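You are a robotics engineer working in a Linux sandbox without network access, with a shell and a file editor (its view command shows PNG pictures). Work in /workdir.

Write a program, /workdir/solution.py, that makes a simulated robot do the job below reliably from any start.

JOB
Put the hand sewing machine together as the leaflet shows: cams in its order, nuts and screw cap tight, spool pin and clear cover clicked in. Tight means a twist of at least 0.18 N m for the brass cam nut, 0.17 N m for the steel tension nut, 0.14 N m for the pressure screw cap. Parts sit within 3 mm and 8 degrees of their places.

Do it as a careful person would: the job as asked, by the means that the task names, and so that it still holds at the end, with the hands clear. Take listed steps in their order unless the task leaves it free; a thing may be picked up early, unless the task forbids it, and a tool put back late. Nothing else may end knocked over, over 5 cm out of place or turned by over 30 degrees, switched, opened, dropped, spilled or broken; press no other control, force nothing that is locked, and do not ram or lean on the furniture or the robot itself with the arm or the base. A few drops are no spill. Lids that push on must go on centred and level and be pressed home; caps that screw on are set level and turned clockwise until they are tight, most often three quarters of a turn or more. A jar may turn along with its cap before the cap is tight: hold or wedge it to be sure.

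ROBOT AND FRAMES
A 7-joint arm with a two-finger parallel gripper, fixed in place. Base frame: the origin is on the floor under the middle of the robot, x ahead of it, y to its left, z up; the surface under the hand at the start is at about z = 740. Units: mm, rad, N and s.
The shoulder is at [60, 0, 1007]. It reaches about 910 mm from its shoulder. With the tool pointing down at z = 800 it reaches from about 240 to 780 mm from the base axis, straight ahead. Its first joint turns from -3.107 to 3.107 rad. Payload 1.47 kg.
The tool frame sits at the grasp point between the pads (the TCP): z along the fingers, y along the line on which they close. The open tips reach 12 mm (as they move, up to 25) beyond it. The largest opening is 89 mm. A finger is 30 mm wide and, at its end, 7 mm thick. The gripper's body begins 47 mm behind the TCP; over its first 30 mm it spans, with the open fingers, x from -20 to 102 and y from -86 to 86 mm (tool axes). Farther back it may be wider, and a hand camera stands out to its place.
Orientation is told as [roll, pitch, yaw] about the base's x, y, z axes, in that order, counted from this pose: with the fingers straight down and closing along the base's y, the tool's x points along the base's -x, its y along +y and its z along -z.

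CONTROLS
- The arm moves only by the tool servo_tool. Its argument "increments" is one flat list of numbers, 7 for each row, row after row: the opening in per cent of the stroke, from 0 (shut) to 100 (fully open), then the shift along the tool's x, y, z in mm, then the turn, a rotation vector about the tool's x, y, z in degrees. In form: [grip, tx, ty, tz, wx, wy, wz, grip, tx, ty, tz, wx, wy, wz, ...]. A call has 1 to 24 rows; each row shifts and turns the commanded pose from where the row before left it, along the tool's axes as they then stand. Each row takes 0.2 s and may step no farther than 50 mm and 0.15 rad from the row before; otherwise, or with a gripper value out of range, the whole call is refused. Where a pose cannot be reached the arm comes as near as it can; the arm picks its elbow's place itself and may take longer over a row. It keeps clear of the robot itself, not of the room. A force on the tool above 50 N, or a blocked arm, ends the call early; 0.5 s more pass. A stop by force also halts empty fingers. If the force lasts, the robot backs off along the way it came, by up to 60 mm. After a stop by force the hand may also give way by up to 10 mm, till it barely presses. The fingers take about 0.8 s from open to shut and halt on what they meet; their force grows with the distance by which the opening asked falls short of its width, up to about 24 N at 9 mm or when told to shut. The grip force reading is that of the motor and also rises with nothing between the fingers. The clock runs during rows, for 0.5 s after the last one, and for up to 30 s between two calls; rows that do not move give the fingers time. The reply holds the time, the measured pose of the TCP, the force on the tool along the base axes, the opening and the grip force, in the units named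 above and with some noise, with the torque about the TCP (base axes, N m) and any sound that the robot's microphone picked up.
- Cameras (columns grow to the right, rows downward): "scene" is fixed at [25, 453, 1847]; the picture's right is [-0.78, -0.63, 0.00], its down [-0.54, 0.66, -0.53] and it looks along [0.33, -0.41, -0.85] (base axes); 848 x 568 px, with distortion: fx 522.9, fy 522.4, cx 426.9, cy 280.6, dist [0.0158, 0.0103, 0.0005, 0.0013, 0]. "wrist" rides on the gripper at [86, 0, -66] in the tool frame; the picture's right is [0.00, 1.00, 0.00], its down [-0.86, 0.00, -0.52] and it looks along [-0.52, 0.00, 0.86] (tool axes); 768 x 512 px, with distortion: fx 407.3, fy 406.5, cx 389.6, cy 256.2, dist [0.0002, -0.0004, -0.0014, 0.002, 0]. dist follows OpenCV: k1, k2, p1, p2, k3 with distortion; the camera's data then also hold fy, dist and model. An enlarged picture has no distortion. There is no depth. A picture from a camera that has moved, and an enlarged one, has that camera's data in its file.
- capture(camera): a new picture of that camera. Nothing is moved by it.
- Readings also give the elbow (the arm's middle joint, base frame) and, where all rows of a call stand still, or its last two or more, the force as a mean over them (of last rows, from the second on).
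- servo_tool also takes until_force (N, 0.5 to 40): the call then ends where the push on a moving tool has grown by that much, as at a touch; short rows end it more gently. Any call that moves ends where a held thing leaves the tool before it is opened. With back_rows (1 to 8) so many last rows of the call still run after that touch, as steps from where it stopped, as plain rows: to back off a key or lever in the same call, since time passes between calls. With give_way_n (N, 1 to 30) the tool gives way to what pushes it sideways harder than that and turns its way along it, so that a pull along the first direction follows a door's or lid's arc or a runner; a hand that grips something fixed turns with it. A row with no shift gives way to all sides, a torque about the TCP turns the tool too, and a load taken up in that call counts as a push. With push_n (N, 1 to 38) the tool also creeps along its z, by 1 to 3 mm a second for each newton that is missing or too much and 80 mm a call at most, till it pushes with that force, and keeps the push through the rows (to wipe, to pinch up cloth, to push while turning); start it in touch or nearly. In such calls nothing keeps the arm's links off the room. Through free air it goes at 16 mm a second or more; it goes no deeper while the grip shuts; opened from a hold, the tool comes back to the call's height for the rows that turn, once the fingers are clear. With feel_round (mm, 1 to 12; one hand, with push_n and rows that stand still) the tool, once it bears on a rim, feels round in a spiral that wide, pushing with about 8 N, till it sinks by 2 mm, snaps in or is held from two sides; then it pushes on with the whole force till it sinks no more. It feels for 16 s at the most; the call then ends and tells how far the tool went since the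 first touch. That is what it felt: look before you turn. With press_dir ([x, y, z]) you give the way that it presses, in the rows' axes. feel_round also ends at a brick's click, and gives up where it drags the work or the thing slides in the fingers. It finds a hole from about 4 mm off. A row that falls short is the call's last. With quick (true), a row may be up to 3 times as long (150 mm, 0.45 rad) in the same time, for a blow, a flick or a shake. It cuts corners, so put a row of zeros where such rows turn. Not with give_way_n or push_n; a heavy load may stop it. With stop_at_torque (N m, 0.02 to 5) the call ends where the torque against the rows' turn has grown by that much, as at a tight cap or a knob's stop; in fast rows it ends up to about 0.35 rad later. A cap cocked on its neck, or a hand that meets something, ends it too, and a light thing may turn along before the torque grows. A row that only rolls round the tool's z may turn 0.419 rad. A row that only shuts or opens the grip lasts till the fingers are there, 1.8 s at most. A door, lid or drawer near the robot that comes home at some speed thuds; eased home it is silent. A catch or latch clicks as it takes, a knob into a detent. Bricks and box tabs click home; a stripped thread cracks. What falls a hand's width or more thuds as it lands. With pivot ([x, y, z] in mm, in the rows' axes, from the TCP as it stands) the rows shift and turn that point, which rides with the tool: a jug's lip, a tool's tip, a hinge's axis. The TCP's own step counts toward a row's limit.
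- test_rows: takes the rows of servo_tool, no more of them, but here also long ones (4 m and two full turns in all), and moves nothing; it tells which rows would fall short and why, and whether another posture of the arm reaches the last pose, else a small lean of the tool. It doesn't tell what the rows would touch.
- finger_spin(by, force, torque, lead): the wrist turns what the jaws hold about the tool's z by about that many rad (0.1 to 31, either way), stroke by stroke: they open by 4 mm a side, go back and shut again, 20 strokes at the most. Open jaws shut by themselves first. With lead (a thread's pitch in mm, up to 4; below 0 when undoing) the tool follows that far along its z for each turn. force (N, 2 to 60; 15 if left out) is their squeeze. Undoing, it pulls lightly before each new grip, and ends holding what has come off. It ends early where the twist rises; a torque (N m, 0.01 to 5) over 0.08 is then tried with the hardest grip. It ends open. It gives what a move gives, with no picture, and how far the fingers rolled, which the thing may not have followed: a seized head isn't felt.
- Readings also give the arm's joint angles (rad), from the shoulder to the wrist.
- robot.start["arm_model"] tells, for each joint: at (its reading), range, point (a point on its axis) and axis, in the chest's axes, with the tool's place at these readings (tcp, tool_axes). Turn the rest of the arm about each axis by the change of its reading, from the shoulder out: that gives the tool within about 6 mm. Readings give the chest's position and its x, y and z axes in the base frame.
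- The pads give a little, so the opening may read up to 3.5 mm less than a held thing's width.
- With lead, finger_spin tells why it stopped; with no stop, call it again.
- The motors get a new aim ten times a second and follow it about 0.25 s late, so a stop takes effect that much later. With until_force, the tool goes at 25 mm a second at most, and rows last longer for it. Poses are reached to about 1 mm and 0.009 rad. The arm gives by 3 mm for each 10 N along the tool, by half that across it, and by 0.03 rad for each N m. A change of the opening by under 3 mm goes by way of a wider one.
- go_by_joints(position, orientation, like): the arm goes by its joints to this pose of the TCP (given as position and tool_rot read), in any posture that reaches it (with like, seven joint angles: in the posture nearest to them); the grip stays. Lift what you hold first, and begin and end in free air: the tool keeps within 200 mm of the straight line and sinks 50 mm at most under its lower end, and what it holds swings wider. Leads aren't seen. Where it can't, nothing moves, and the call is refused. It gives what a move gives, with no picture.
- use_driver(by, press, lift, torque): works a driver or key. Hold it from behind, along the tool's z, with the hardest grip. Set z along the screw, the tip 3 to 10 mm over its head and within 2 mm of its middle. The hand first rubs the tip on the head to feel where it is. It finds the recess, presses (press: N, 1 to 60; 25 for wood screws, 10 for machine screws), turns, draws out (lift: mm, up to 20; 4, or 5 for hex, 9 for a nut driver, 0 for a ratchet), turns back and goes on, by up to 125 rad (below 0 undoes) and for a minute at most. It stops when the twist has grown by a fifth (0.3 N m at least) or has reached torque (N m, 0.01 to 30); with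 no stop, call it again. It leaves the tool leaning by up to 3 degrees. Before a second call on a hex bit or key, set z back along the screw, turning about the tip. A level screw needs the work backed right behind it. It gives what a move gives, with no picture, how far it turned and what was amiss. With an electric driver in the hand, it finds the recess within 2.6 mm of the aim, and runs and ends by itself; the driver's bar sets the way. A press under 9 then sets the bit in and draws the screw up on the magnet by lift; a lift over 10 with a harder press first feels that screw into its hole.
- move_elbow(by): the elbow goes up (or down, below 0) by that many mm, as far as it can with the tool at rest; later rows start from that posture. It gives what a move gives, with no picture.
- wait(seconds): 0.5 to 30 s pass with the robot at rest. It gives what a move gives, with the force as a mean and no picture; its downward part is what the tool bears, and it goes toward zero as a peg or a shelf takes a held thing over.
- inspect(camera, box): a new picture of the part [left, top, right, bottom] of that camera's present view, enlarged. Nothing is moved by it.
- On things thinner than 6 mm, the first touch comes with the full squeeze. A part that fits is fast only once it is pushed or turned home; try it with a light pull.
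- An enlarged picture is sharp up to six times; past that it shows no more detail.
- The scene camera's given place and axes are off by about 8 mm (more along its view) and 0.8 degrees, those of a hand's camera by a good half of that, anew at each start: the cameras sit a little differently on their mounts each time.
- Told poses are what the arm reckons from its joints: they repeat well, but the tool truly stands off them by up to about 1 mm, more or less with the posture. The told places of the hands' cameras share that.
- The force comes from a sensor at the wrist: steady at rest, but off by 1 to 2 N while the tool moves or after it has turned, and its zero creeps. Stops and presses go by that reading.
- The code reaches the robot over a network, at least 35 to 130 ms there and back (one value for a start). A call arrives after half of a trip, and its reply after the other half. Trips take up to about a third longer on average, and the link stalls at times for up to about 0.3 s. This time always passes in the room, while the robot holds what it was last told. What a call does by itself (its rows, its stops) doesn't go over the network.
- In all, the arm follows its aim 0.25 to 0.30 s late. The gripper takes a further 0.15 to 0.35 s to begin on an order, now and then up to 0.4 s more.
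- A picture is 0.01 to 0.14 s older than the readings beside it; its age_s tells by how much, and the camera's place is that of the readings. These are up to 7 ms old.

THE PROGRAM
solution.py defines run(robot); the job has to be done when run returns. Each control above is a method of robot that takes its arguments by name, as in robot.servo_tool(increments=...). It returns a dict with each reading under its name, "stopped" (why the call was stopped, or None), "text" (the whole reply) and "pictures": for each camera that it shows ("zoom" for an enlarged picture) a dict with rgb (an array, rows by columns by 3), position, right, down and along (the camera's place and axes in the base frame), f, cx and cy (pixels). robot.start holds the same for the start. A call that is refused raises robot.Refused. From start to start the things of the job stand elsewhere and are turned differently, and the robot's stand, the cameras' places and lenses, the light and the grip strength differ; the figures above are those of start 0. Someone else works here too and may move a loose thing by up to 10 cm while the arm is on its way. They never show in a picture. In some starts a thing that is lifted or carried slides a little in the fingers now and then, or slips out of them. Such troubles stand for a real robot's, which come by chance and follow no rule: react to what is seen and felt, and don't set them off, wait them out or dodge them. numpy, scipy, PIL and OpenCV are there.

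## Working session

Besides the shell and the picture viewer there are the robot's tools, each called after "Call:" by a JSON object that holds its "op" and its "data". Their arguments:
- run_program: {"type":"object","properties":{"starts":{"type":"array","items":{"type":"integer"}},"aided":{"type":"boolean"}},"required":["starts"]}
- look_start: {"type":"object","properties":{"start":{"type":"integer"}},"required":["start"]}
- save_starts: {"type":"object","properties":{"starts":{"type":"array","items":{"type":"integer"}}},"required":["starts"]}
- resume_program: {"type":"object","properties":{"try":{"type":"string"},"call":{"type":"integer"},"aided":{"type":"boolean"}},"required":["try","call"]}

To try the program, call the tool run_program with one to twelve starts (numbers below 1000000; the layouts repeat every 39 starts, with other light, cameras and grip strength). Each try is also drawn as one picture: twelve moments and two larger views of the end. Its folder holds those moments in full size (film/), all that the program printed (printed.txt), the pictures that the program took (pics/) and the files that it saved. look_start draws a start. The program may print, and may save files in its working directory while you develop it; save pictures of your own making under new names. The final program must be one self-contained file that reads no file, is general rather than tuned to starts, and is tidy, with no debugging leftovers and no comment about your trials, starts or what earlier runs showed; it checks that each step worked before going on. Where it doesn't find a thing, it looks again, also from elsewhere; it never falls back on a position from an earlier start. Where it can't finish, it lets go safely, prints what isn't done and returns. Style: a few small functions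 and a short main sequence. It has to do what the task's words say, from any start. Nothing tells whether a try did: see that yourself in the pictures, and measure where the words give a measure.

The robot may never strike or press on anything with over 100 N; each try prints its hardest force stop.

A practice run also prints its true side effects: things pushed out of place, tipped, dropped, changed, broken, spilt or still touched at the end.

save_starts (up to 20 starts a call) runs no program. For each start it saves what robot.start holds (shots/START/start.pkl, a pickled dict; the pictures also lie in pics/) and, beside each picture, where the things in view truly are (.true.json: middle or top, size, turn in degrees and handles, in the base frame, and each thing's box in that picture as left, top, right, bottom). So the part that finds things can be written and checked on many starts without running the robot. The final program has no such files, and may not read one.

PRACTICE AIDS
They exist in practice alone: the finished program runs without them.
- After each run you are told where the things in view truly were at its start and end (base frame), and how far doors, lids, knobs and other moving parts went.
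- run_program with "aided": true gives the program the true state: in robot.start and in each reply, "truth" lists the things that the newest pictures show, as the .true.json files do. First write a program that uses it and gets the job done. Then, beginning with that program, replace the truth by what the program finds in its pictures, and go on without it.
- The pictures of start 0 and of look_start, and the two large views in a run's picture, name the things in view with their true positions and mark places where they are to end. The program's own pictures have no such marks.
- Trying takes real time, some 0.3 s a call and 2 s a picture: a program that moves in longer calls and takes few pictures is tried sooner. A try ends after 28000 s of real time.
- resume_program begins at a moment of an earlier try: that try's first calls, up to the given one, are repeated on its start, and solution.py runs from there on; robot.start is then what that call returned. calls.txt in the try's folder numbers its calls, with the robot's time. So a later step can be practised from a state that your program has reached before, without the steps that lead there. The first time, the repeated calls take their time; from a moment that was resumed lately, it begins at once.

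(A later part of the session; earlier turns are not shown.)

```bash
                frame = kind.resting(points[at] + kind.perch * UP, self.machine.yaw + turns[at], kind.rests[0])
                found.append((score[at], number, frame))
        return found

    def assign(self, sightings):
        """Hand the parts their guesses, headed by places of their own that together fit best."""
        sites, ranks, scores = [], {}, np.full((len(KINDS), len(sightings) + len(KINDS)), -0.2)
        for score, number, frame in sightings:
            middle = KINDS[number].middle(frame)[:2]
            site = next((k for k, other in enumerate(sites) if np.linalg.norm(middle - other) < 20), len(sites))
            sites += [middle] * (site == len(sites))
            if score > scores[number, site]:
                scores[number, site], ranks[number, site] = score, len(self.loose[number].guesses)
                self.loose[number].guesses.append(frame)
        for number, site in zip(*linear_sum_assignment(scores, maximize=True)):
            self.loose[number].guesses.insert(0, self.loose[number].guesses.pop(ranks.get((number, site), 0)))

    def take_stock(self):
        """Make sure of each part's place, and note the stands."""
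        for part in sorted(self.loose, key=lambda part: azimuth(part.guesses[0].origin)):
            part.frame = best_of(self.examine(part.kind, [frame]) for frame in part.guesses)
            if part.frame and (part.kind.perch or part.kind is PIN):
                height, radius = (15, 19) if part.kind is PIN else (part.kind.perch, 10)
                self.fixed.append(Block(Frame(self.on_floor(part.frame.origin), np.eye(3)), 0, 0, height, radius))

    def peer(self, point, size):
        """An enlarged, slanting picture of a place, from high up and from the side that is away from the machine."""
        eye = self.machine.into(point)
        eye = self.machine.out(eye[0] + np.copysign(0.45, eye[0]) * (490 - eye[2]), eye[1], 490)
        heading = (azimuth(point) + azimuth(eye)) / 2
        for _ in range(3):
            lean = np.clip(-0.4 - np.arctan2((point - eye) @ turn(heading)[:, 0], (eye - point)[2]), -0.9, 0.1)
            eye = within_reach(eye - attitude(heading, lean) @ LENS, heading, lean) + attitude(heading, lean) @ LENS
        self.arm.opening = STROKE
        self.arm.rise()
        self.arm.place_eye(eye, heading, lean)
        return self.arm.look_at(point, size)

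    def examine(self, kind, frames, reach=12):
        """Look whether a part lies near one of these frames; returns the best fit and its support."""
        middle = kind.middle(frames[0])
        if any(part.frame and np.linalg.norm((part.kind.middle(part.frame) - middle)[:2]) < 12 for part in self.loose):
            return None, 0.0
        view = self.peer(middle, reach + 8 + np.hypot(kind.radius, kind.height / 2))
        fits = [locate(kind, view, frame, Frame(kind.middle(frame), np.eye(3)),
                       (reach, reach, 0, 0, 0, kind.period / 2 if frame.upright else np.pi)) for frame in frames]
        return self.vet(kind, view, *max(fits, key=lambda fit: fit[1]))

    def vet(self, kind, view, frame, support):
        """A fit, without support if it is of a coloured part and the colour is wrong."""
        wrong = kind in (*CAMS, FELT) and discord(kind, view.sample(frame.out(rim(*kind.patch))), self.white).mean() > 0.9
        return frame, 0.0 if wrong else support

    def changes(self):
        """Places where edges show that were not there at first, the plainest first."""
        points, news = self.floor_grid(1.5), []
        for first, view in zip(self.first_views, self.look_around()):
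            old, new = (np.abs(edge_field(v.sample(points + 6 * UP), 0.6)) for v in (first, view.without(self.fixed)))
            news.append(cv2.GaussianBlur(np.maximum(new - cv2.dilate(old, np.ones((3, 3))) - 0.15, 0), (0, 0), 7))
        return points[peaks(np.sort(news, 0)[-2:].mean(0), 0.004, 25)][:6]

    def obstacles(self):
        """Everything that the hand must keep off."""
        machine = self.machine
        blocks = [box(machine, *size) for size in MACHINE] + self.fixed
        blocks += [Block(Frame(machine.out(u, 0, 0), machine.axes), 0, 0, top, radius) for u, radius, top in POSTS]
        blocks += [box(machine, -900, 900, 350, 500, 900), box(machine, 680, 800, -500, 500, 900),
                   box(self.sheet, *SHEET), Block(Frame(SHOULDER * [1, 1, 0], np.eye(3)), 0, 0, 1090, 80)]
        for tray, side in product(self.trays, (-1, 1)):
            blocks += [Block(tray.nudged([side * (TRAY[0] - 2.5), 0, 0], np.zeros(3)), 3, TRAY[1], TRAY_RIM),
                       Block(tray.nudged([0, side * (TRAY[1] - 2.5), 0], np.zeros(3)), TRAY[0], 3, TRAY_RIM)]
        return blocks + [block for part in self.loose if part.frame for block in part.kind.bulk(part.frame)]

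    def floors(self):
        """The table and the trays' floors, a little sunk, since the fingertips may come close to them."""
        return [box(self.machine, *BENCH, -2)] + [Block(tray, *TRAY, TRAY_FLOOR - 2) for tray in self.trays]

    def free_spots(self):
        """The roomiest places within easy reach to set a part down, the best first."""
        points = self.floor_grid(10)
        room = np.min([block.distance(points) for block in self.obstacles()], 0)
        room = np.minimum(room, -Block(self.machine.nudged([66, 50, 0], np.zeros(3)), 550, 270, 999).distance(points))
        awkward = np.abs(np.linalg.norm((points - SHOULDER)[..., :2], axis=-1) - 450)
        return points[peaks(np.minimum(room, 70) - 0.02 * awkward - np.maximum(awkward - 150, 0), 30, 11)][:4]


def best_of(fits):
    """The frame of the first sure fit, else of the best likely one, else None."""
    best = (None, LIKELY)
    for fit in fits:
        best = max(best, fit, key=lambda fit: fit[1])
        if best[1] > SURE:
            break
    return best[0]


E
sed -n '/^def read_icons/,$p' old/src_018/e_bench.py >> src/e_bench.py
cat > src/f_plan.py <<'E'


# ---------------------------------------------------------------- choosing grasps and routes

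Grasp = namedtuple('Grasp', 'start hold goal')  # the part's frame where it lies, within the tool's, and where it is to go
GAP = 7.0                           # the fingers open this much wider than a part
WRIST = 2.6                         # the hand turns this far either way
LEAN = 1.05                         # and leans this far
NOTCH = QUARTER / 9


def fingertip(opening):
    """How far the fingertips reach beyond the tool's origin."""
    return np.sqrt(55 ** 2 - (opening / 2 - 8.5) ** 2) - 29.8


def hand(opening):
    """Spheres that cover the hand, as rows of centre and radius in the tool frame."""
    tip, y = fingertip(opening), opening / 2
    half = [(x, y + 3.5, tip - z, 3.5) for x in (-11.5, -4, 4, 11.5) for z in (3.5, 13)]
    half += [(x, y + 7.5, tip - z, 7.5) for x in (-8, 8) for z in (27, 40)]
    half += [(0, y + 22, tip - 62, 17), (0, 40, -67, 20), (0, 12, -67, 20), (0, 25, -110, 38), (82, 6, -74, 22),
             (55, 0, -100, 20), (-40, 15, -132, 30), (0, 0, -180, 50), (0, 0, -250, 56)]
    return np.concatenate([half, np.multiply(half, [1, -1, 1, 1])])


def clearance(blocks, spheres, points, heading, lean):
    """The room between each block and the arm with the tool at each point; far below zero where the arm cannot do it."""
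    wrist, elbow = skeleton(points, heading, lean)[:2]
    centres = np.concatenate([points[:, None] + spheres[:, :3] @ attitude(heading, lean).T, np.linspace(wrist, elbow, 4, axis=1)], 1)
    room = np.min([block.distance(centres) - np.r_[spheres[:, 3], [42] * 4] for block in blocks], 2)
    span = np.linalg.norm(wrist - SHOULDER, axis=1)
    return np.where((SHORTEST < span) & (span < LONGEST - 1) & (np.abs(heading - azimuth(wrist)) < WRIST), room, -99)


def pose_for(frame, hold):
    """The tool's pose that has a held part at `frame`."""
    heading, lean = bearing(frame.axes @ hold.axes.T, azimuth(frame.origin))
    return frame.origin - attitude(heading, lean) @ hold.origin, heading, lean


def options(blocks, kind, frame, pitch, feet, shunned=()):
    """For each notch round a part that is held at a pitch to its axis: the room of each foot, and the awkwardness."""
    near = [block for block in blocks if block.distance(frame.origin + 100 * UP) < 300]
    room, cost, spheres = np.full((36, len(feet)), -99.0), np.zeros((36, 1)), hand(kind.width + GAP)
    for notch in range(0, 36, 1 if frame.upright else 18):
        axes = frame.axes @ attitude(notch * NOTCH, pitch)
        heading, lean = bearing(axes, azimuth(frame.origin))
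        if abs(lean) < LEAN:
            room[notch] = clearance(near, spheres, frame.origin - feet @ axes.T, heading, lean).min(0)
            cost[notch] = 0.1 * (heading - azimuth(frame.origin)) ** 2 + 2 * sum(abs(wrap(heading - h)) < 0.5 for h in shunned)
    return room, cost


def tilt(frame, pitch):
    """How far the hand must lean at the least to hold a part at that pitch."""
    return min(abs(bearing(frame.axes @ attitude(side, pitch), 0)[1]) for side in (0, np.pi))


def plan(bench, part, goal, period):
    """The best grasp that takes a part to the frame `goal`, turned to within `period` of it, or None."""
    kind, blocks, best = part.kind, bench.obstacles() + bench.floors(), (-np.inf, None)
    starts = [part.frame] + [part.frame.nudged([0, 0, kind.height], [0, np.pi, 0])] * (kind is HANDLE)
    depths = (0, kind.grip[1] - kind.grip[0]) if part.frame.axes[2, 2] > 0.7 else (3, 3 + kind.radius / 5)
    shifts, depths = np.array(list(product([0, -4, 4, -8, 8, -11, 11], np.linspace(*depths, 4)))).T
    allowed = (np.arange(36)[:, None, None] - np.arange(36)[:, None]) % max(round(period / NOTCH), 1) == 0
    ways = [(2 * (tilt(start, pitch) + tilt(goal, pitch)) + 0.1 * abs(tilt(start, pitch) - tilt(goal, pitch)), pitch, k)
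            for pitch in np.arange(-32, 32) * np.pi / 32 for k, start in enumerate(starts)]
    for price, pitch, k in sorted(ways):
        if best[0] > 5.5 - price or price > 4 * LEAN:
            break
        feet = np.c_[shifts, 0 * shifts, fingertip(kind.width) - depths] - kind.grip[1] * attitude(0, pitch)[2]
        first_room, first_cost = options(blocks, kind, starts[k], pitch, feet, part.shunned)
        last_room, last_cost = options(blocks, kind, goal, pitch, feet)
        room = np.minimum(first_room[:, None], last_room + 2)
        merit = np.minimum(room, 4.5) + np.clip(room - 4.5, 0, 10) / 50 + depths / (depths.max() + 1) - 0.08 * np.abs(shifts)
        merit = np.where(allowed & (room > 1.5), merit - first_cost[:, None] - last_cost - price, -np.inf)
        first, last, foot = np.unravel_index(merit.argmax(), merit.shape)
        if merit.max() > best[0]:
            best = (merit.max(), Grasp(starts[k], Frame(feet[foot], attitude(first * NOTCH, pitch).T),
                                       Frame(goal.origin, goal.axes @ turn((last - first) * NOTCH))))
    return best[1]


def profile(blocks, spheres, corners):
    """The lowest safe poses along straight lines through `corners`, closer together near the ends; None if there are none."""
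    marks = np.r_[0, np.cumsum(np.linalg.norm(np.diff(corners, axis=0) * [1, 1, 0, 130, 130], axis=1) + 1e-6)]
    ways = marks[-1] * (1 - np.cos(np.linspace(0, np.pi, int(marks[-1] / 32) + 2))) / 2
    poses = np.transpose([np.interp(ways, marks, values) for values in corners.T])
    levels = corners[-1, 2] + 15 * np.arange((corners[:, 2].min() - corners[-1, 2]) // 15, (TRAVEL - corners[-1, 2]) / 15)
    first, last = (clearance(blocks, spheres, pose[None, :3], *pose[3:]) for pose in corners[[0, -1]])
    free = np.array([(clearance(blocks, spheres, grid(*pose[:2, None], 0)[0] + levels[:, None] * UP, *pose[3:])
                      > np.clip(np.minimum(first + 0.4 * way, last + 0.4 * (marks[-1] - way)) - 1, 1, 20)).all(0)
                     for way, pose in zip(ways, poses)])
    lowest = np.pad(free.argmax(1), 1, 'edge')
    lowest = np.max([lowest[:-2], lowest[1:-1], lowest[2:]], 0)
    lowest = np.minimum(np.maximum.accumulate(lowest), np.maximum.accumulate(lowest[::-1])[::-1])
    poses[:, 2] = np.maximum(levels[lowest], np.where(ways < 20, corners[0, 2] + 20, 0))
    return np.r_[corners[:1], poses, corners[-1:]] if free[np.arange(len(free)), lowest].all() else None


def route(bench, part, start, end):
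    """Poses that carry a part from one pose to another, lifting it no more than is needed; None if there are none."""
    load = part.hold.out(np.r_[part.kind.edges[::9, 0], [[0, 0, 0]]])
    spheres = np.r_[hand(part.kind.width), np.c_[load, 0 * load[:, 0]]]
    blocks = [block for block in bench.obstacles() if block.height != TRAY_RIM] + [box(bench.machine, *BENCH, TRAY_RIM)]
    blocks += [block._replace(height=block.height - 12, rounding=block.rounding + 100) for other in bench.loose
               if other.frame and other.kind.height > 20 for block in other.kind.bulk(other.frame)]  # it may have been moved
    start, end = np.r_[start], np.r_[end]
    detours = [[end + np.r_[bench.machine.axes @ turn(k * np.pi / 4) @ [160, 0, 0], (start - end)[3:] / 4]] for k in range(8)]
    routes = [profile(blocks, spheres, np.array([start, *via, end])) for via in [[], *detours]]
    return min((poses for poses in routes if poses is not None), default=None,
               key=lambda poses: np.linalg.norm(np.diff(poses[:, :3], axis=0), axis=1) @ (poses[1:, 2] - TABLE))
E
cat > src/g_skills.py <<'E'


# ---------------------------------------------------------------- handling a part

def holding(arm, kind):
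    return -4 - 4 * (kind in CAMS) < arm.width - kind.width < 2 and arm.opening < arm.width


def check_hold(arm, part):
    if not holding(arm, part.kind):
        raise Failed(f'the {part.kind.name} is not in the fingers')


def sight(bench, part, grasp):
    """Hover over a part, and measure it from close by."""
    arm, kind, (point, heading, lean) = bench.arm, part.kind, pose_for(grasp.start, grasp.hold)
    arm.rise()
    arm.opening = kind.width + GAP
    arm.travel(point + 85 * UP, heading, lean)
    pivot = Frame(kind.middle(grasp.start), np.eye(3))
    view = arm.look_at(pivot.origin, 22 + np.hypot(kind.radius, kind.height / 2))
    spread = (10, 10, 0, 0, 0, 0.15 * bool(kind.period or not grasp.start.upright))
    frame, support = bench.vet(kind, view, *locate(kind, view, grasp.start, pivot, spread))
    if support < LIKELY:
        raise Failed(f'the {kind.name} is not where it was seen')
    return frame


def take(bench, part, grasp):
    """Close the fingers on a part."""
    arm, kind = bench.arm, part.kind
    part.shunned.append(pose_for(grasp.start, grasp.hold)[1])
    frame = sight(bench, part, grasp)
    point, heading, lean = pose_for(frame, grasp.hold)
    above = frame.out(kind.edges[:, 0])[:, 2].max() + 12 + fingertip(kind.width) * np.cos(lean) + 15 * abs(np.sin(lean))
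    if arm.steer([*point[:2], above], heading, lean, until_force=8):
        arm.advance((point[2] - arm.tool.origin[2]) * UP, 5)
    if arm.tool.origin[2] > point[2] + 2:
        raise Failed(f'the way to the {kind.name} is blocked')
    arm.grip(0)
    check_hold(arm, part)
    hold = arm.tool.relate(frame)
    part.hold, part.frame = Frame(hold.origin * [1, 0, 1], hold.axes), None
    part.guesses.insert(0, frame)
    part.shunned.pop()


def feel_hold(arm, part):
    """Measure the hold anew, since a part may slide in the fingers."""
    kind, expected = part.kind, arm.tool.chain(part.hold)
    pivot = Frame(expected.out(0, 0, kind.grip[1]), turn(arm.heading))
    view = arm.look_at(expected.out(0, 0, min(kind.height / 2, 25)), 40)
    frame, support = locate(kind, view, expected, pivot, (7, 0.9, 7, 0, 0.22, 0.15 * bool(kind.period or not expected.upright)))
    if support > LIKELY:
        part.hold = arm.tool.relate(frame)


def present(bench, part, goal, way):
    """Carry a part to `goal`, which lies in free air, arriving against the direction `way`."""
    arm, pose = bench.arm, pose_for(goal.moved(8 * way), part.hold)
    poses = route(bench, part, (arm.point, arm.heading, arm.lean), pose)
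    arrived = arm.travel(*pose) if poses is None else arm.follow(poses[1:])
    check_hold(arm, part)
    if not arrived:
        raise Failed(f'the {part.kind.name} could not be carried there')
    feel_hold(arm, part)
    arm.steer(*pose_for(goal, part.hold))
    check_hold(arm, part)


def release(arm, part):
    arm.grip(max(arm.width, part.kind.width) + GAP - 1)
    arm.move(arm.point + 24 * UP, step=12)
    part.hold = None


def put_down(bench, part, frame):
    """Set a held part down gently at a frame."""
    present(bench, part, frame.moved(18 * UP), UP)
    bench.arm.advance(-22 * UP, 3)
    release(bench.arm, part)
    part.guesses.insert(0, frame)


def let_go(bench, part):
    """Put back what is still held, and take the hand away."""
    arm = bench.arm
    if part.hold and holding(arm, part.kind):
        try:
            put_down(bench, part, part.guesses[0])
        except Failed:
            arm.advance(-400 * UP * holding(arm, part.kind), 3)
    release(arm, part)
    arm.rise()
    part.frame = None
E
cat > src/h_job.py <<'E'


# ---------------------------------------------------------------- fitting the parts
# A seat has the frame that its part is to have, and these lengths along that frame's axis: `mouth`, where the part's
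# foot meets the post or hole, and `slack`, how far short of its place the part may be let go.

Seat = namedtuple('Seat', 'kind frame mouth slack fasten')


def lift_of(arm, part, seat):
    """How far the held part is short of its seat."""
    return seat.frame.into(arm.tool.out(part.hold.origin))[2]


def thread_on(arm, part, seat):
    """Slide a part on to its post or into its hole, feeling for the way where it catches; True if it went."""
    inward = -seat.frame.axes[:, 2]
    for _ in range(3):
        arm.advance(inward * (lift_of(arm, part, seat) - max(seat.slack - 5, -1)), 6)
        if holding(arm, part.kind) and lift_of(arm, part, seat) > seat.slack:
            arm.press(inward, 8, feel_round=3)
        check_hold(arm, part)
        if lift_of(arm, part, seat) <= seat.slack:
            return True
    return False


def click(arm, part, seat):
    """Press a part home till it is heard to snap in."""
    for force in (18, 28):
        if 'snap' not in arm.heard:
            arm.press(-UP, force)
    return 'snap' in arm.heard


def tighten(arm, part, seat):
    """Run a nut down in light strokes, and tighten it with the full grip."""
    kind, ahead, lift = part.kind, azimuth(seat.frame.origin), max(lift_of(arm, part, seat), 0)
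    for _ in range(26):
        arm.grip(kind.width + 6)
        arm.move(seat.frame.out(0, 0, lift + kind.grip[0] + 1 + fingertip(kind.width)), lean=0)
        arm.roll(ahead + 1.9, 0.41)
        arm.grip(kind.width - 5.5)
        if not arm.roll(ahead - 1.5, 0.41, stop_at_torque=0.11):
            arm.grip(0)
            if not arm.roll(arm.heading - 0.8, 0.05, stop_at_torque=TIGHT):
                return True
        lift = max(lift - (ahead + 1.9 - arm.heading) / (2 * np.pi), 0)
    return False


def seats(bench):
    """The leaflet's steps, in their order."""
    steps = [(CASE, (*WELL, 40), 54.7, 13.5, None), (BOBBIN, (*WELL, 42), 55, 12.5, None), (PLATE, (*WELL, 54.7), BED, 2, None)]
    steps += [(kind, (SHAFT, 0, 224 + 8 * k), 277, 2, None) for k, kind in enumerate(bench.cams)]
    steps += [(BRASS_NUT, (SHAFT, 0, 264), 277, 8.5, tighten), (COVER, (SHAFT, 0, 225), 277, 4, click),
              (DISC, (TENSION, 0, 225), 262, 9, None), (DISC, (TENSION, 0, 229.5), 262, 9, None),
              (CUP, (TENSION, 0, 234), 262, 4, None), (CAP, (STUD, 0, 225), 237, 6.5, tighten),
              (STEEL_NUT, (TENSION, 0, 250), 262, 8.5, tighten), (PIN, (PIN_HOLE, 0, 210.6), 223, 6, click),
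              (FELT, (PIN_HOLE, 0, 225), 291, 14, None), (SPOOL, (PIN_HOLE, 0, 230), 291, 4, None)]
    upright = [Seat(kind, bench.machine.nudged(place, np.zeros(3)), top - place[2], *rest) for kind, place, top, *rest in steps]
    return upright + [Seat(HANDLE, bench.machine.nudged([197.5, -58, 140.7], [0, QUARTER, 0]), 51, 2, None)]


def on_post(seat, frame):
    """How far short of its seat a part is that sits on its post or in its hole; None if it is elsewhere."""
    x, y, lift = seat.frame.into(frame.origin)
    return lift if np.hypot(x, y) < 4 and -3 < lift < seat.mouth and frame.axes[:, 2] @ seat.frame.axes[:, 2] > 0.9 else None


def look_on_post(bench, seat, view=None):
    """The best fit of a part on its post, and its support."""
    kind, frame = seat.kind, seat.frame
    view = view or bench.peer(frame.out(0, 0, (seat.mouth + kind.height) / 2), 10 + kind.radius + (seat.mouth + kind.height) / 3)
    frame, support = bench.vet(kind, view, *locate(kind, view, frame, frame, (1.9, 1.9, seat.mouth, 0, 0, kind.period / 2)))
    return frame, support * (on_post(seat, frame) is not None)


def search(bench, part, seat):
    """Fits of a missing part: on its post, where it last lay, where the table has changed, and at the other guesses."""
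    kind = part.kind
    yield look_on_post(bench, seat)
    yield bench.examine(kind, part.guesses[:1])
    for place in bench.changes():
        yield bench.examine(kind, [kind.resting(place, 0, rest) for rest in kind.rests], 24)
    for frame in part.guesses[1:8]:
        yield bench.examine(kind, [frame])


def grasp_for(bench, part, seat):
    """A grasp that takes a part to its seat, or None after moving the part to where it is easier to grasp."""
    kind, goal = part.kind, seat.frame.moved((seat.slack + 5 * (seat.frame.origin[2] < TABLE + BED)) * seat.frame.axes[:, 2])
    grasp = plan(bench, part, goal, kind.period)
    if grasp:
        return grasp
    for rest, place in product(kind.rests[:2], bench.free_spots()):
        grasp = plan(bench, part, kind.resting(place, azimuth(place), rest), 0)
        if grasp:
            take(bench, part, grasp)
            return put_down(bench, part, grasp.goal)
    raise Failed(f'the {kind.name} cannot be grasped')


def install(bench, part, seat, grasp):
    """Take a part, fit it, let it go, and look where it is."""
    arm, kind, outward = bench.arm, part.kind, seat.frame.axes[:, 2]
    take(bench, part, grasp)
    goal, lift = Frame(seat.frame.origin, grasp.goal.axes), on_post(seat, part.guesses[0])
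    if lift is not None:
        arm.steer(*pose_for(goal.moved((lift + 2 * bool(kind.period)) * outward), part.hold), until_force=10)
    else:
        present(bench, part, goal.moved((seat.mouth + 9) * outward), outward)
    if not thread_on(arm, part, seat):
        arm.advance((seat.mouth + 17 - lift_of(arm, part, seat)) * outward, 15)
        present(bench, part, goal.moved((seat.mouth + 9) * outward), outward)
        if not thread_on(arm, part, seat):
            arm.advance((seat.mouth + 9 - lift_of(arm, part, seat)) * outward, 15)
            raise Failed(f'the {kind.name} does not go on')
    part.fast = bool(seat.fasten and seat.fasten(arm, part, seat))
    release(arm, part)
    arm.move(within_reach(arm.point + 60 * UP, arm.heading, arm.lean))
    view = arm.look_at(kind.middle(seat.frame), 25 + kind.radius + kind.height / 3)
    part.frame = best_of([look_on_post(bench, seat, view)])


def in_place(part, seat):
    lift = on_post(seat, part.frame)
    return lift is not None and lift < 2.8 and (part.fast or not seat.fasten)


def do_step(bench, seat):
    """Work at one step of the leaflet until its part is seen to be in place."""
    part = next(part for part in bench.loose if part.kind is seat.kind)
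    bench.arm.heard = ''
    for _ in range(9):
        try:
            part.frame = part.frame or best_of(search(bench, part, seat))
            if not part.frame:
                raise Failed(f'the {part.kind.name} was not found')
            if in_place(part, seat):
                bench.loose.remove(part)
                bench.fixed += part.kind.bulk(seat.frame)[:1]
                return True
            grasp = grasp_for(bench, part, seat)
            if grasp:
                install(bench, part, seat, grasp)
        except Failed as trouble:
            print(f'trying again: {trouble}')
            let_go(bench, part)
    return False


def run(robot):
    arm = Arm(robot)
    try:
        bench = Bench(arm)
        steps = seats(bench)
        while steps and do_step(bench, steps[0]):
            steps.pop(0)
        print('not fitted: ' + ', '.join(seat.kind.name for seat in steps) if steps else 'the machine is put together')
    except (Failed, robot.Refused) as trouble:
        print(f'the machine is not put together: {trouble}')
    arm.rise()
E
cd dev && python3 - <<'E'
from ed import sub
s=open('/workdir/src/a_base.py').read()
a=s.index('def skeleton'); b=s.index('def within_reach')
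sub('src/a_base.py',
(s[a:b],'''def skeleton(point, heading, lean):
    """The wrist joint and the raised elbow for tool poses, and the joint angles that roughly give them."""
    along = attitude(heading, lean)[:, 2]
    flange = np.asarray(point, float) - 246.8 * along
    side, outward = azimuth(flange), unit((flange - SHOULDER) * [1, 1, 0])
    wrist = flange - 76 * unit(outward - np.multiply.outer(outward @ along, along))
    span = np.linalg.norm(wrist - SHOULDER, axis=-1)
    rise, bend = np.arccos(np.clip([(UPPER_ARM ** 2 + span ** 2 - FOREARM ** 2) / (2 * UPPER_ARM * span),
                                    (span ** 2 - UPPER_ARM ** 2 - FOREARM ** 2) / (2 * UPPER_ARM * FOREARM)], -1, 1))
    tilt = np.arctan2(((wrist - SHOULDER) * outward).sum(-1), wrist[..., 2] - SHOULDER[2]) - rise
    elbow = SHOULDER + UPPER_ARM * (np.sin(tilt)[..., None] * outward + np.multiply.outer(np.cos(tilt), UP))
    pitch = np.pi + lean * np.cos(heading - side) - tilt - bend - 0.22
    return wrist, elbow, [side, tilt - 0.18, 0.0, bend + 0.4, 0.0, pitch, side - heading]


'''),
("    return np.arctan2(point[1] - SHOULDER[1], point[0] - SHOULDER[0])","    return np.arctan2(point[..., 1] - SHOULDER[1], point[..., 0] - SHOULDER[0])"),
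("    def nudged(self","    def moved(self, shift):\n        return Frame(self.origin + shift, self.axes)\n\n    def nudged(self"),
('''    def hide(self, corners):
        """Blank out what the convex body with these corners covers."""
        corners = np.asarray(corners)[self.eye.into(corners)[:, 2] > 10]
        if len(corners) > 2:
            cv2.fillConvexPoly(self.colours, cv2.convexHull(self.pixel(corners).astype(np.int32)), (np.nan,) * 3)
''','''    def without(self, blocks):
        """A copy in which these blocks and the open hand are blanked out."""
        view = copy(self)
        view.colours = self.colours.copy()
        for corners in [block.corners() for block in blocks] + [self.tool.out(corners) for corners in HAND]:
            corners = corners[self.eye.into(corners)[:, 2] > 10]
            if len(corners) > 2:
                cv2.fillConvexPoly(view.colours, cv2.convexHull(self.pixel(corners).astype(np.int32)), (np.nan,) * 3)
        return view
'''),
("from collections import namedtuple\n","from collections import namedtuple\nfrom copy import copy\n"),
("QUARTER = np.pi / 2\n","""QUARTER = np.pi / 2
HAND = [list(product((-16, 16), (43 * side, wide * side), span)) for side in (-1, 1)  # corners of the open hand's parts
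        for wide, span in ((54, (-10, 13)), (68, (-35, -8)))] + [list(product((-25, 22), (-60, 60), (-50, -47)))]
"""),
("        half = np.array([self.half_x + self.rounding, self.half_y + self.rounding, self.height])\n        return self.frame.out(half * list(product((-1, 1), (-1, 1), (0, 1))))",
 "        half = np.array([self.half_x + self.rounding, self.half_y + self.rounding, self.height])\n        return self.frame.out(half * list(product((-1, 1), (-1, 1), (-1, 1))))"),
('''    return Block(Frame(frame.out((x0 + x1) / 2, (y0 + y1) / 2, 0), frame.axes), (x1 - x0) / 2, (y1 - y0) / 2, height)''',
 '''    return Block(Frame(frame.out((x0 + x1) / 2, (y0 + y1) / 2, height / 2), frame.axes), (x1 - x0) / 2, (y1 - y0) / 2, height / 2)'''),
('''    """An obstacle: an upright box or, with rounding, a cylinder that stands at the origin of its frame."""''',
 '''    """An obstacle: a box or, with rounding, a cylinder round the origin of its frame, with no room under it."""'''),
)
s=open('/workdir/src/a_base.py').read()
a=s.index('    def swing('); b=s.index('    def grip(')
sub('src/a_base.py',(s[a:b],'''    def swing(self, point, heading, lean):
        """Go by the joints to a pose in free air, ending with the elbow up; by way of an easy pose if need be."""
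        side = azimuth(self.point + point)
        for pose in ((point, heading, lean), (np.r_[SHOULDER[:2], TRAVEL + 30] + turn(side) @ [380, 0, 0], side, 0.0)):
            if self.go_by_joints(*pose):
                return pose[0] is point or self.go_by_joints(point, heading, lean) or self.move(point, heading, lean)
        return self.move(point, heading, lean)

    def go_by_joints(self, point, heading, lean):
        angles = Rotation.from_matrix(attitude(heading, lean) @ np.diag([-1.0, 1.0, -1.0])).as_euler('xyz')
        like = [float(v) for v in skeleton(point, heading, lean)[2]]
        try:
            self.take(self.robot.go_by_joints(position=[float(v) for v in point], orientation=angles.tolist(), like=like))
        except self.robot.Refused:
            return False
        self.point, self.axes, self.heading, self.lean = np.array(point, float), attitude(heading, lean), heading, lean
        if self.reply['stopped']:
            self.resync()
        return not self.reply['stopped']

    def rise(self):
        if self.point[2] < TRAVEL - 1 or abs(self.opening - self.width) > 4:
            self.follow(column(self.point, self.heading, self.lean))

    def travel(self, point, heading, lean):
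        """Up, across and down to a pose; True if it was reached."""
        poses = [*column(point, heading, lean)[::-1], (within_reach(point, heading, lean), heading, lean)]
        self.rise()
        return self.swing(*poses[0]) and self.follow(poses[1:])

    def steer(self, point, heading, lean, **options):
        """A short move that makes up for what the arm falls short of its aim; True if it got there."""
        arrived = self.move(point, heading, lean, step=20, **options)
        for _ in range(2):
            if arrived and 0.6 < np.linalg.norm((point - self.tool.origin)[:2]) < 4:
                self.move(self.point + point - self.tool.origin)
        return arrived

    def advance(self, shift, force):
        """Go slowly in a straight line until something is touched."""
        self.move(self.point + shift, step=4, until_force=force)

    def press(self, direction, force, **options):
        """Push with a steady force."""
        self.servo([np.zeros(6)] * 3, push_n=force, press_dir=(direction @ self.axes).tolist(), **options)
        self.resync()

'''),
('''    def look(self):
        return View(self.robot.capture(camera='wrist')['pictures']['wrist'], self.tool, self.mount)

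''',''),
('''    def look_from(self, eye, heading, lean):
        """A picture with the camera at `eye`, or as near to it as the arm reaches."""
        self.swing(within_reach(eye - attitude(heading, lean) @ LENS, heading, lean), heading, lean)
        self.take(self.robot.wait(seconds=0.5))
        return self.look()
''','''    def place_eye(self, eye, heading, lean):
        """Bring the camera to rest at `eye`, or as near to it as the arm reaches."""
        self.swing(within_reach(eye - attitude(heading, lean) @ LENS, heading, lean), heading, lean)
        self.take(self.robot.wait(seconds=0.5))

    def look_from(self, eye, heading, lean):
        self.place_eye(eye, heading, lean)
        return View(self.robot.capture(camera='wrist')['pictures']['wrist'], self.tool, self.mount)
'''))
s=open('/workdir/src/c_table.py').read()
a=s.index('HAND = '); b=s.index('\n\ndef mosaic')
sub('src/c_table.py',(s[a:b],''))
sub('src/b_machine.py',("    return fitted, machine, np.median(np.abs(misses(x)))","    return fitted, machine"))
sub('src/f_plan.py',("block.height != TRAY_RIM] + [box","block.height != TRAY_RIM] + [box"))
sub('src/g_skills.py',("    arm.travel(point + 85 * UP, heading, lean)\n","    if not arm.travel(point + 85 * UP, heading, lean):\n        raise Failed(f'the arm did not get to the {kind.name}')\n"))
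E
cat t26.py; cat t25.py; cat mock.py
```

```text
from dv import *
exec(source())
R={**pickle.load(open('dev/det0.pkl','rb')),**pickle.load(open('dev/det1.pkl','rb'))}
order=[CAMS[i] for i in (0,4,2,3,1)]
for i,(d,(M,S,TR,F)) in enumerate(sorted(R.items())):
    if i%2!=int(sys.argv[1]): continue
    B=Bench.__new__(Bench); B.machine=Frame(*M); B.sheet=Frame(*S); B.trays=[Frame(*t) for t in TR]; B.loose=[Part(k) for k in KINDS]; B.built=[]; B.stands=[]
    for p,f in zip(B.loose,F): p.frame=Frame(*f) if f else None
    out=[]; t0=time.time()
    for seat in seats(order):
        part=next(p for p in B.loose if p.kind is seat.kind); goal=seat_frame(B,seat,0,0,seat.slack+5*(seat.place[2]<BED))
        g=plan(B,part,goal,seat.period,seat.fit is screw_on); tag=''
        if not g:
            pl=B.free_spot(); g=plan(B,part,Frame(pl,np.eye(3)),0); tag='*%s'%B.machine.into(part.frame.origin)[:2].round()
            if g:
                part.frame=Frame(pl,part.frame.axes)
                if not plan(B,part,goal,seat.period,seat.fit is screw_on): tag+='NO2'
        if not g: out.append(f'NONE {seat.kind.name}{tag}')
        elif tag or g.lean or g.foot[0]: out.append(f'{seat.kind.name[:3]}{seat.kind.name[-2:]}{tag} {g.lean:.1f}')
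        B.loose.remove(part); B.built+=bulk(seat.kind,seat_frame(B,seat))[:1]
    print(d[9:],round(time.time()-t0),', '.join(out),flush=True)
from dv import *
exec(source('a','b','c','d','e'))
exec(''.join(l for l in open('dev/t20.py') if l.startswith(('NAME','def tn'))))
R={}
for i,(d,V,M,T) in enumerate(surveys(globals())):
    if i%2!=int(sys.argv[1]): continue
    t0=time.time(); v=V[10]; mt=Frame(v.tool.into(v.eye.origin),v.tool.axes.T@v.eye.axes)
    B=Bench.__new__(Bench); B.machine=M; B.loose=[Part(k) for k in KINDS]; B.built=[]; B.stands=[]
    S=M.chain(Frame([238, 158, 0], Rotation.from_euler('x', 1.02).as_matrix())); err,B.sheet,cams=read_icons(v,S)
    got=[]; B.assign=lambda s:(got.extend(s),Bench.assign(B,s)); B.study(V[:10])
    msg=[]
    for p in B.loose:
        k=p.kind
        if not p.frame: msg.append('NONE '+k.name); continue
        tt=[t for n,t in T.items() if n.replace(' 2','')==tn(k)]; q=p.frame.origin
        if k is PIN:
            if np.hypot(*(B.trays[1].into(q)[:2]-[42,128]))>6: msg.append(f'PIN {B.trays[1].into(q)[:2].round()}')
        elif tt and min(np.hypot(*(q[:2]-t['centre'][:2])) for t in tt)>(6 if k is not HANDLE else 12): msg.append(f'BAD {k.name} {M.into(q)[:2].round()}')
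        if k in (PIN,COVER,PLATE) if 0 else k.name in('spool pin','clear cover','cover plate'): msg.append(k.name[-5:]+' %.2f/%.2f'%tuple(max([s for s,n,f in got if B.loose[n] is p and (np.linalg.norm(f.origin-q)<9)==w]+[-1]) for w in (True,False)))
    print(d[5:],''.join(c.name[0] for c in cams),round(err,2),S.into(B.sheet.origin)[:2].round(),round(time.time()-t0),msg,flush=True)
    R[d]=(tuple(M),tuple(B.sheet),[tuple(t) for t in B.trays],[tuple(p.frame) if p.frame else None for p in B.loose])
pickle.dump(R,open('dev/det%s.pkl'%sys.argv[1],'wb'))
from dv import *
exec(source())
R={**pickle.load(open('dev/det0.pkl','rb')),**pickle.load(open('dev/det1.pkl','rb'))}
M,S,TR,F=R['runs/014_start0']; st=pickle.load(open('shots/0/start.pkl','rb'))
class Robot:
    start=st; Refused=KeyError
    def __init__(s): s.p=np.array(st['position'],float); s.R=Rotation.from_euler('xyz',st['tool_rot']).as_matrix()@np.diag([-1.,1,-1]); s.w=88.8; s.j=st['joint angles'][6]; s.n=0
    def rep(s,stop=None): s.n+=1; return dict(position=s.p.tolist(),tool_rot=Rotation.from_matrix(s.R@np.diag([-1.,1,-1])).as_euler('xyz').tolist(),gripper_width=s.w,grip_force=24,stopped=stop,text='heard: snap',wrist_force=[0,0,0],wrist_torque=[0,0,0],**{'joint angles':[0]*6+[s.j]},pictures=dict(wrist=st['pictures']['wrist'],zoom=st['pictures']['wrist']))
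    def servo_tool(s,increments,**k):
        for r in np.reshape(increments,(-1,7)):
            assert np.linalg.norm(r[1:4])<=50 and np.linalg.norm(r[4:])<=(24.0 if abs(r[1:6]).max()<1e-9 else 8.59),r
            s.p=s.p+s.R@r[1:4]; s.R=s.R@Rotation.from_rotvec(r[4:],degrees=True).as_matrix(); s.j+=np.radians(r[6]); s.w=max(r[0]*.888,CUR[0])
        return s.rep('torque' if 'stop_at_torque' in k else None)
    def go_by_joints(s,position,orientation,like): s.p=np.array(position); s.R=Rotation.from_euler('xyz',orientation).as_matrix()@np.diag([-1.,1,-1]); s.j=like[6]; return s.rep()
    def wait(s,**k): return s.rep()
    def capture(s,**k): return s.rep()
    def inspect(s,camera,box): assert 0<=box[0]<box[2]<=768 and 0<=box[1]<box[3]<=512,box; return s.rep()
CUR=[0]
def init(B,arm):
    B.arm=arm; B.machine=Frame(*M); B.sheet=Frame(*S); B.trays=[Frame(*t) for t in TR]; B.loose=[Part(k) for k in KINDS]; B.built=[]; B.stands=[]; B.cams=CAMS; B.white=np.zeros(3)
    for p,f in zip(B.loose,F): p.frame=Frame(*f)
Bench.__init__=init; _l=locate; _p=pick
def locate(kind,view,expected,*a):
    t=time.time(); out=_l(kind,view,expected,*a); T.append(time.time()-t); return (expected,1.0,*out[2:])
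def pick(b,part,g): CUR[0]=2*part.kind.radius; return _p(b,part,g)
discord=lambda *a:np.zeros(1); T=[]
r=Robot(); run(r); print('calls',r.n,'locate s',np.round(T,1))
```

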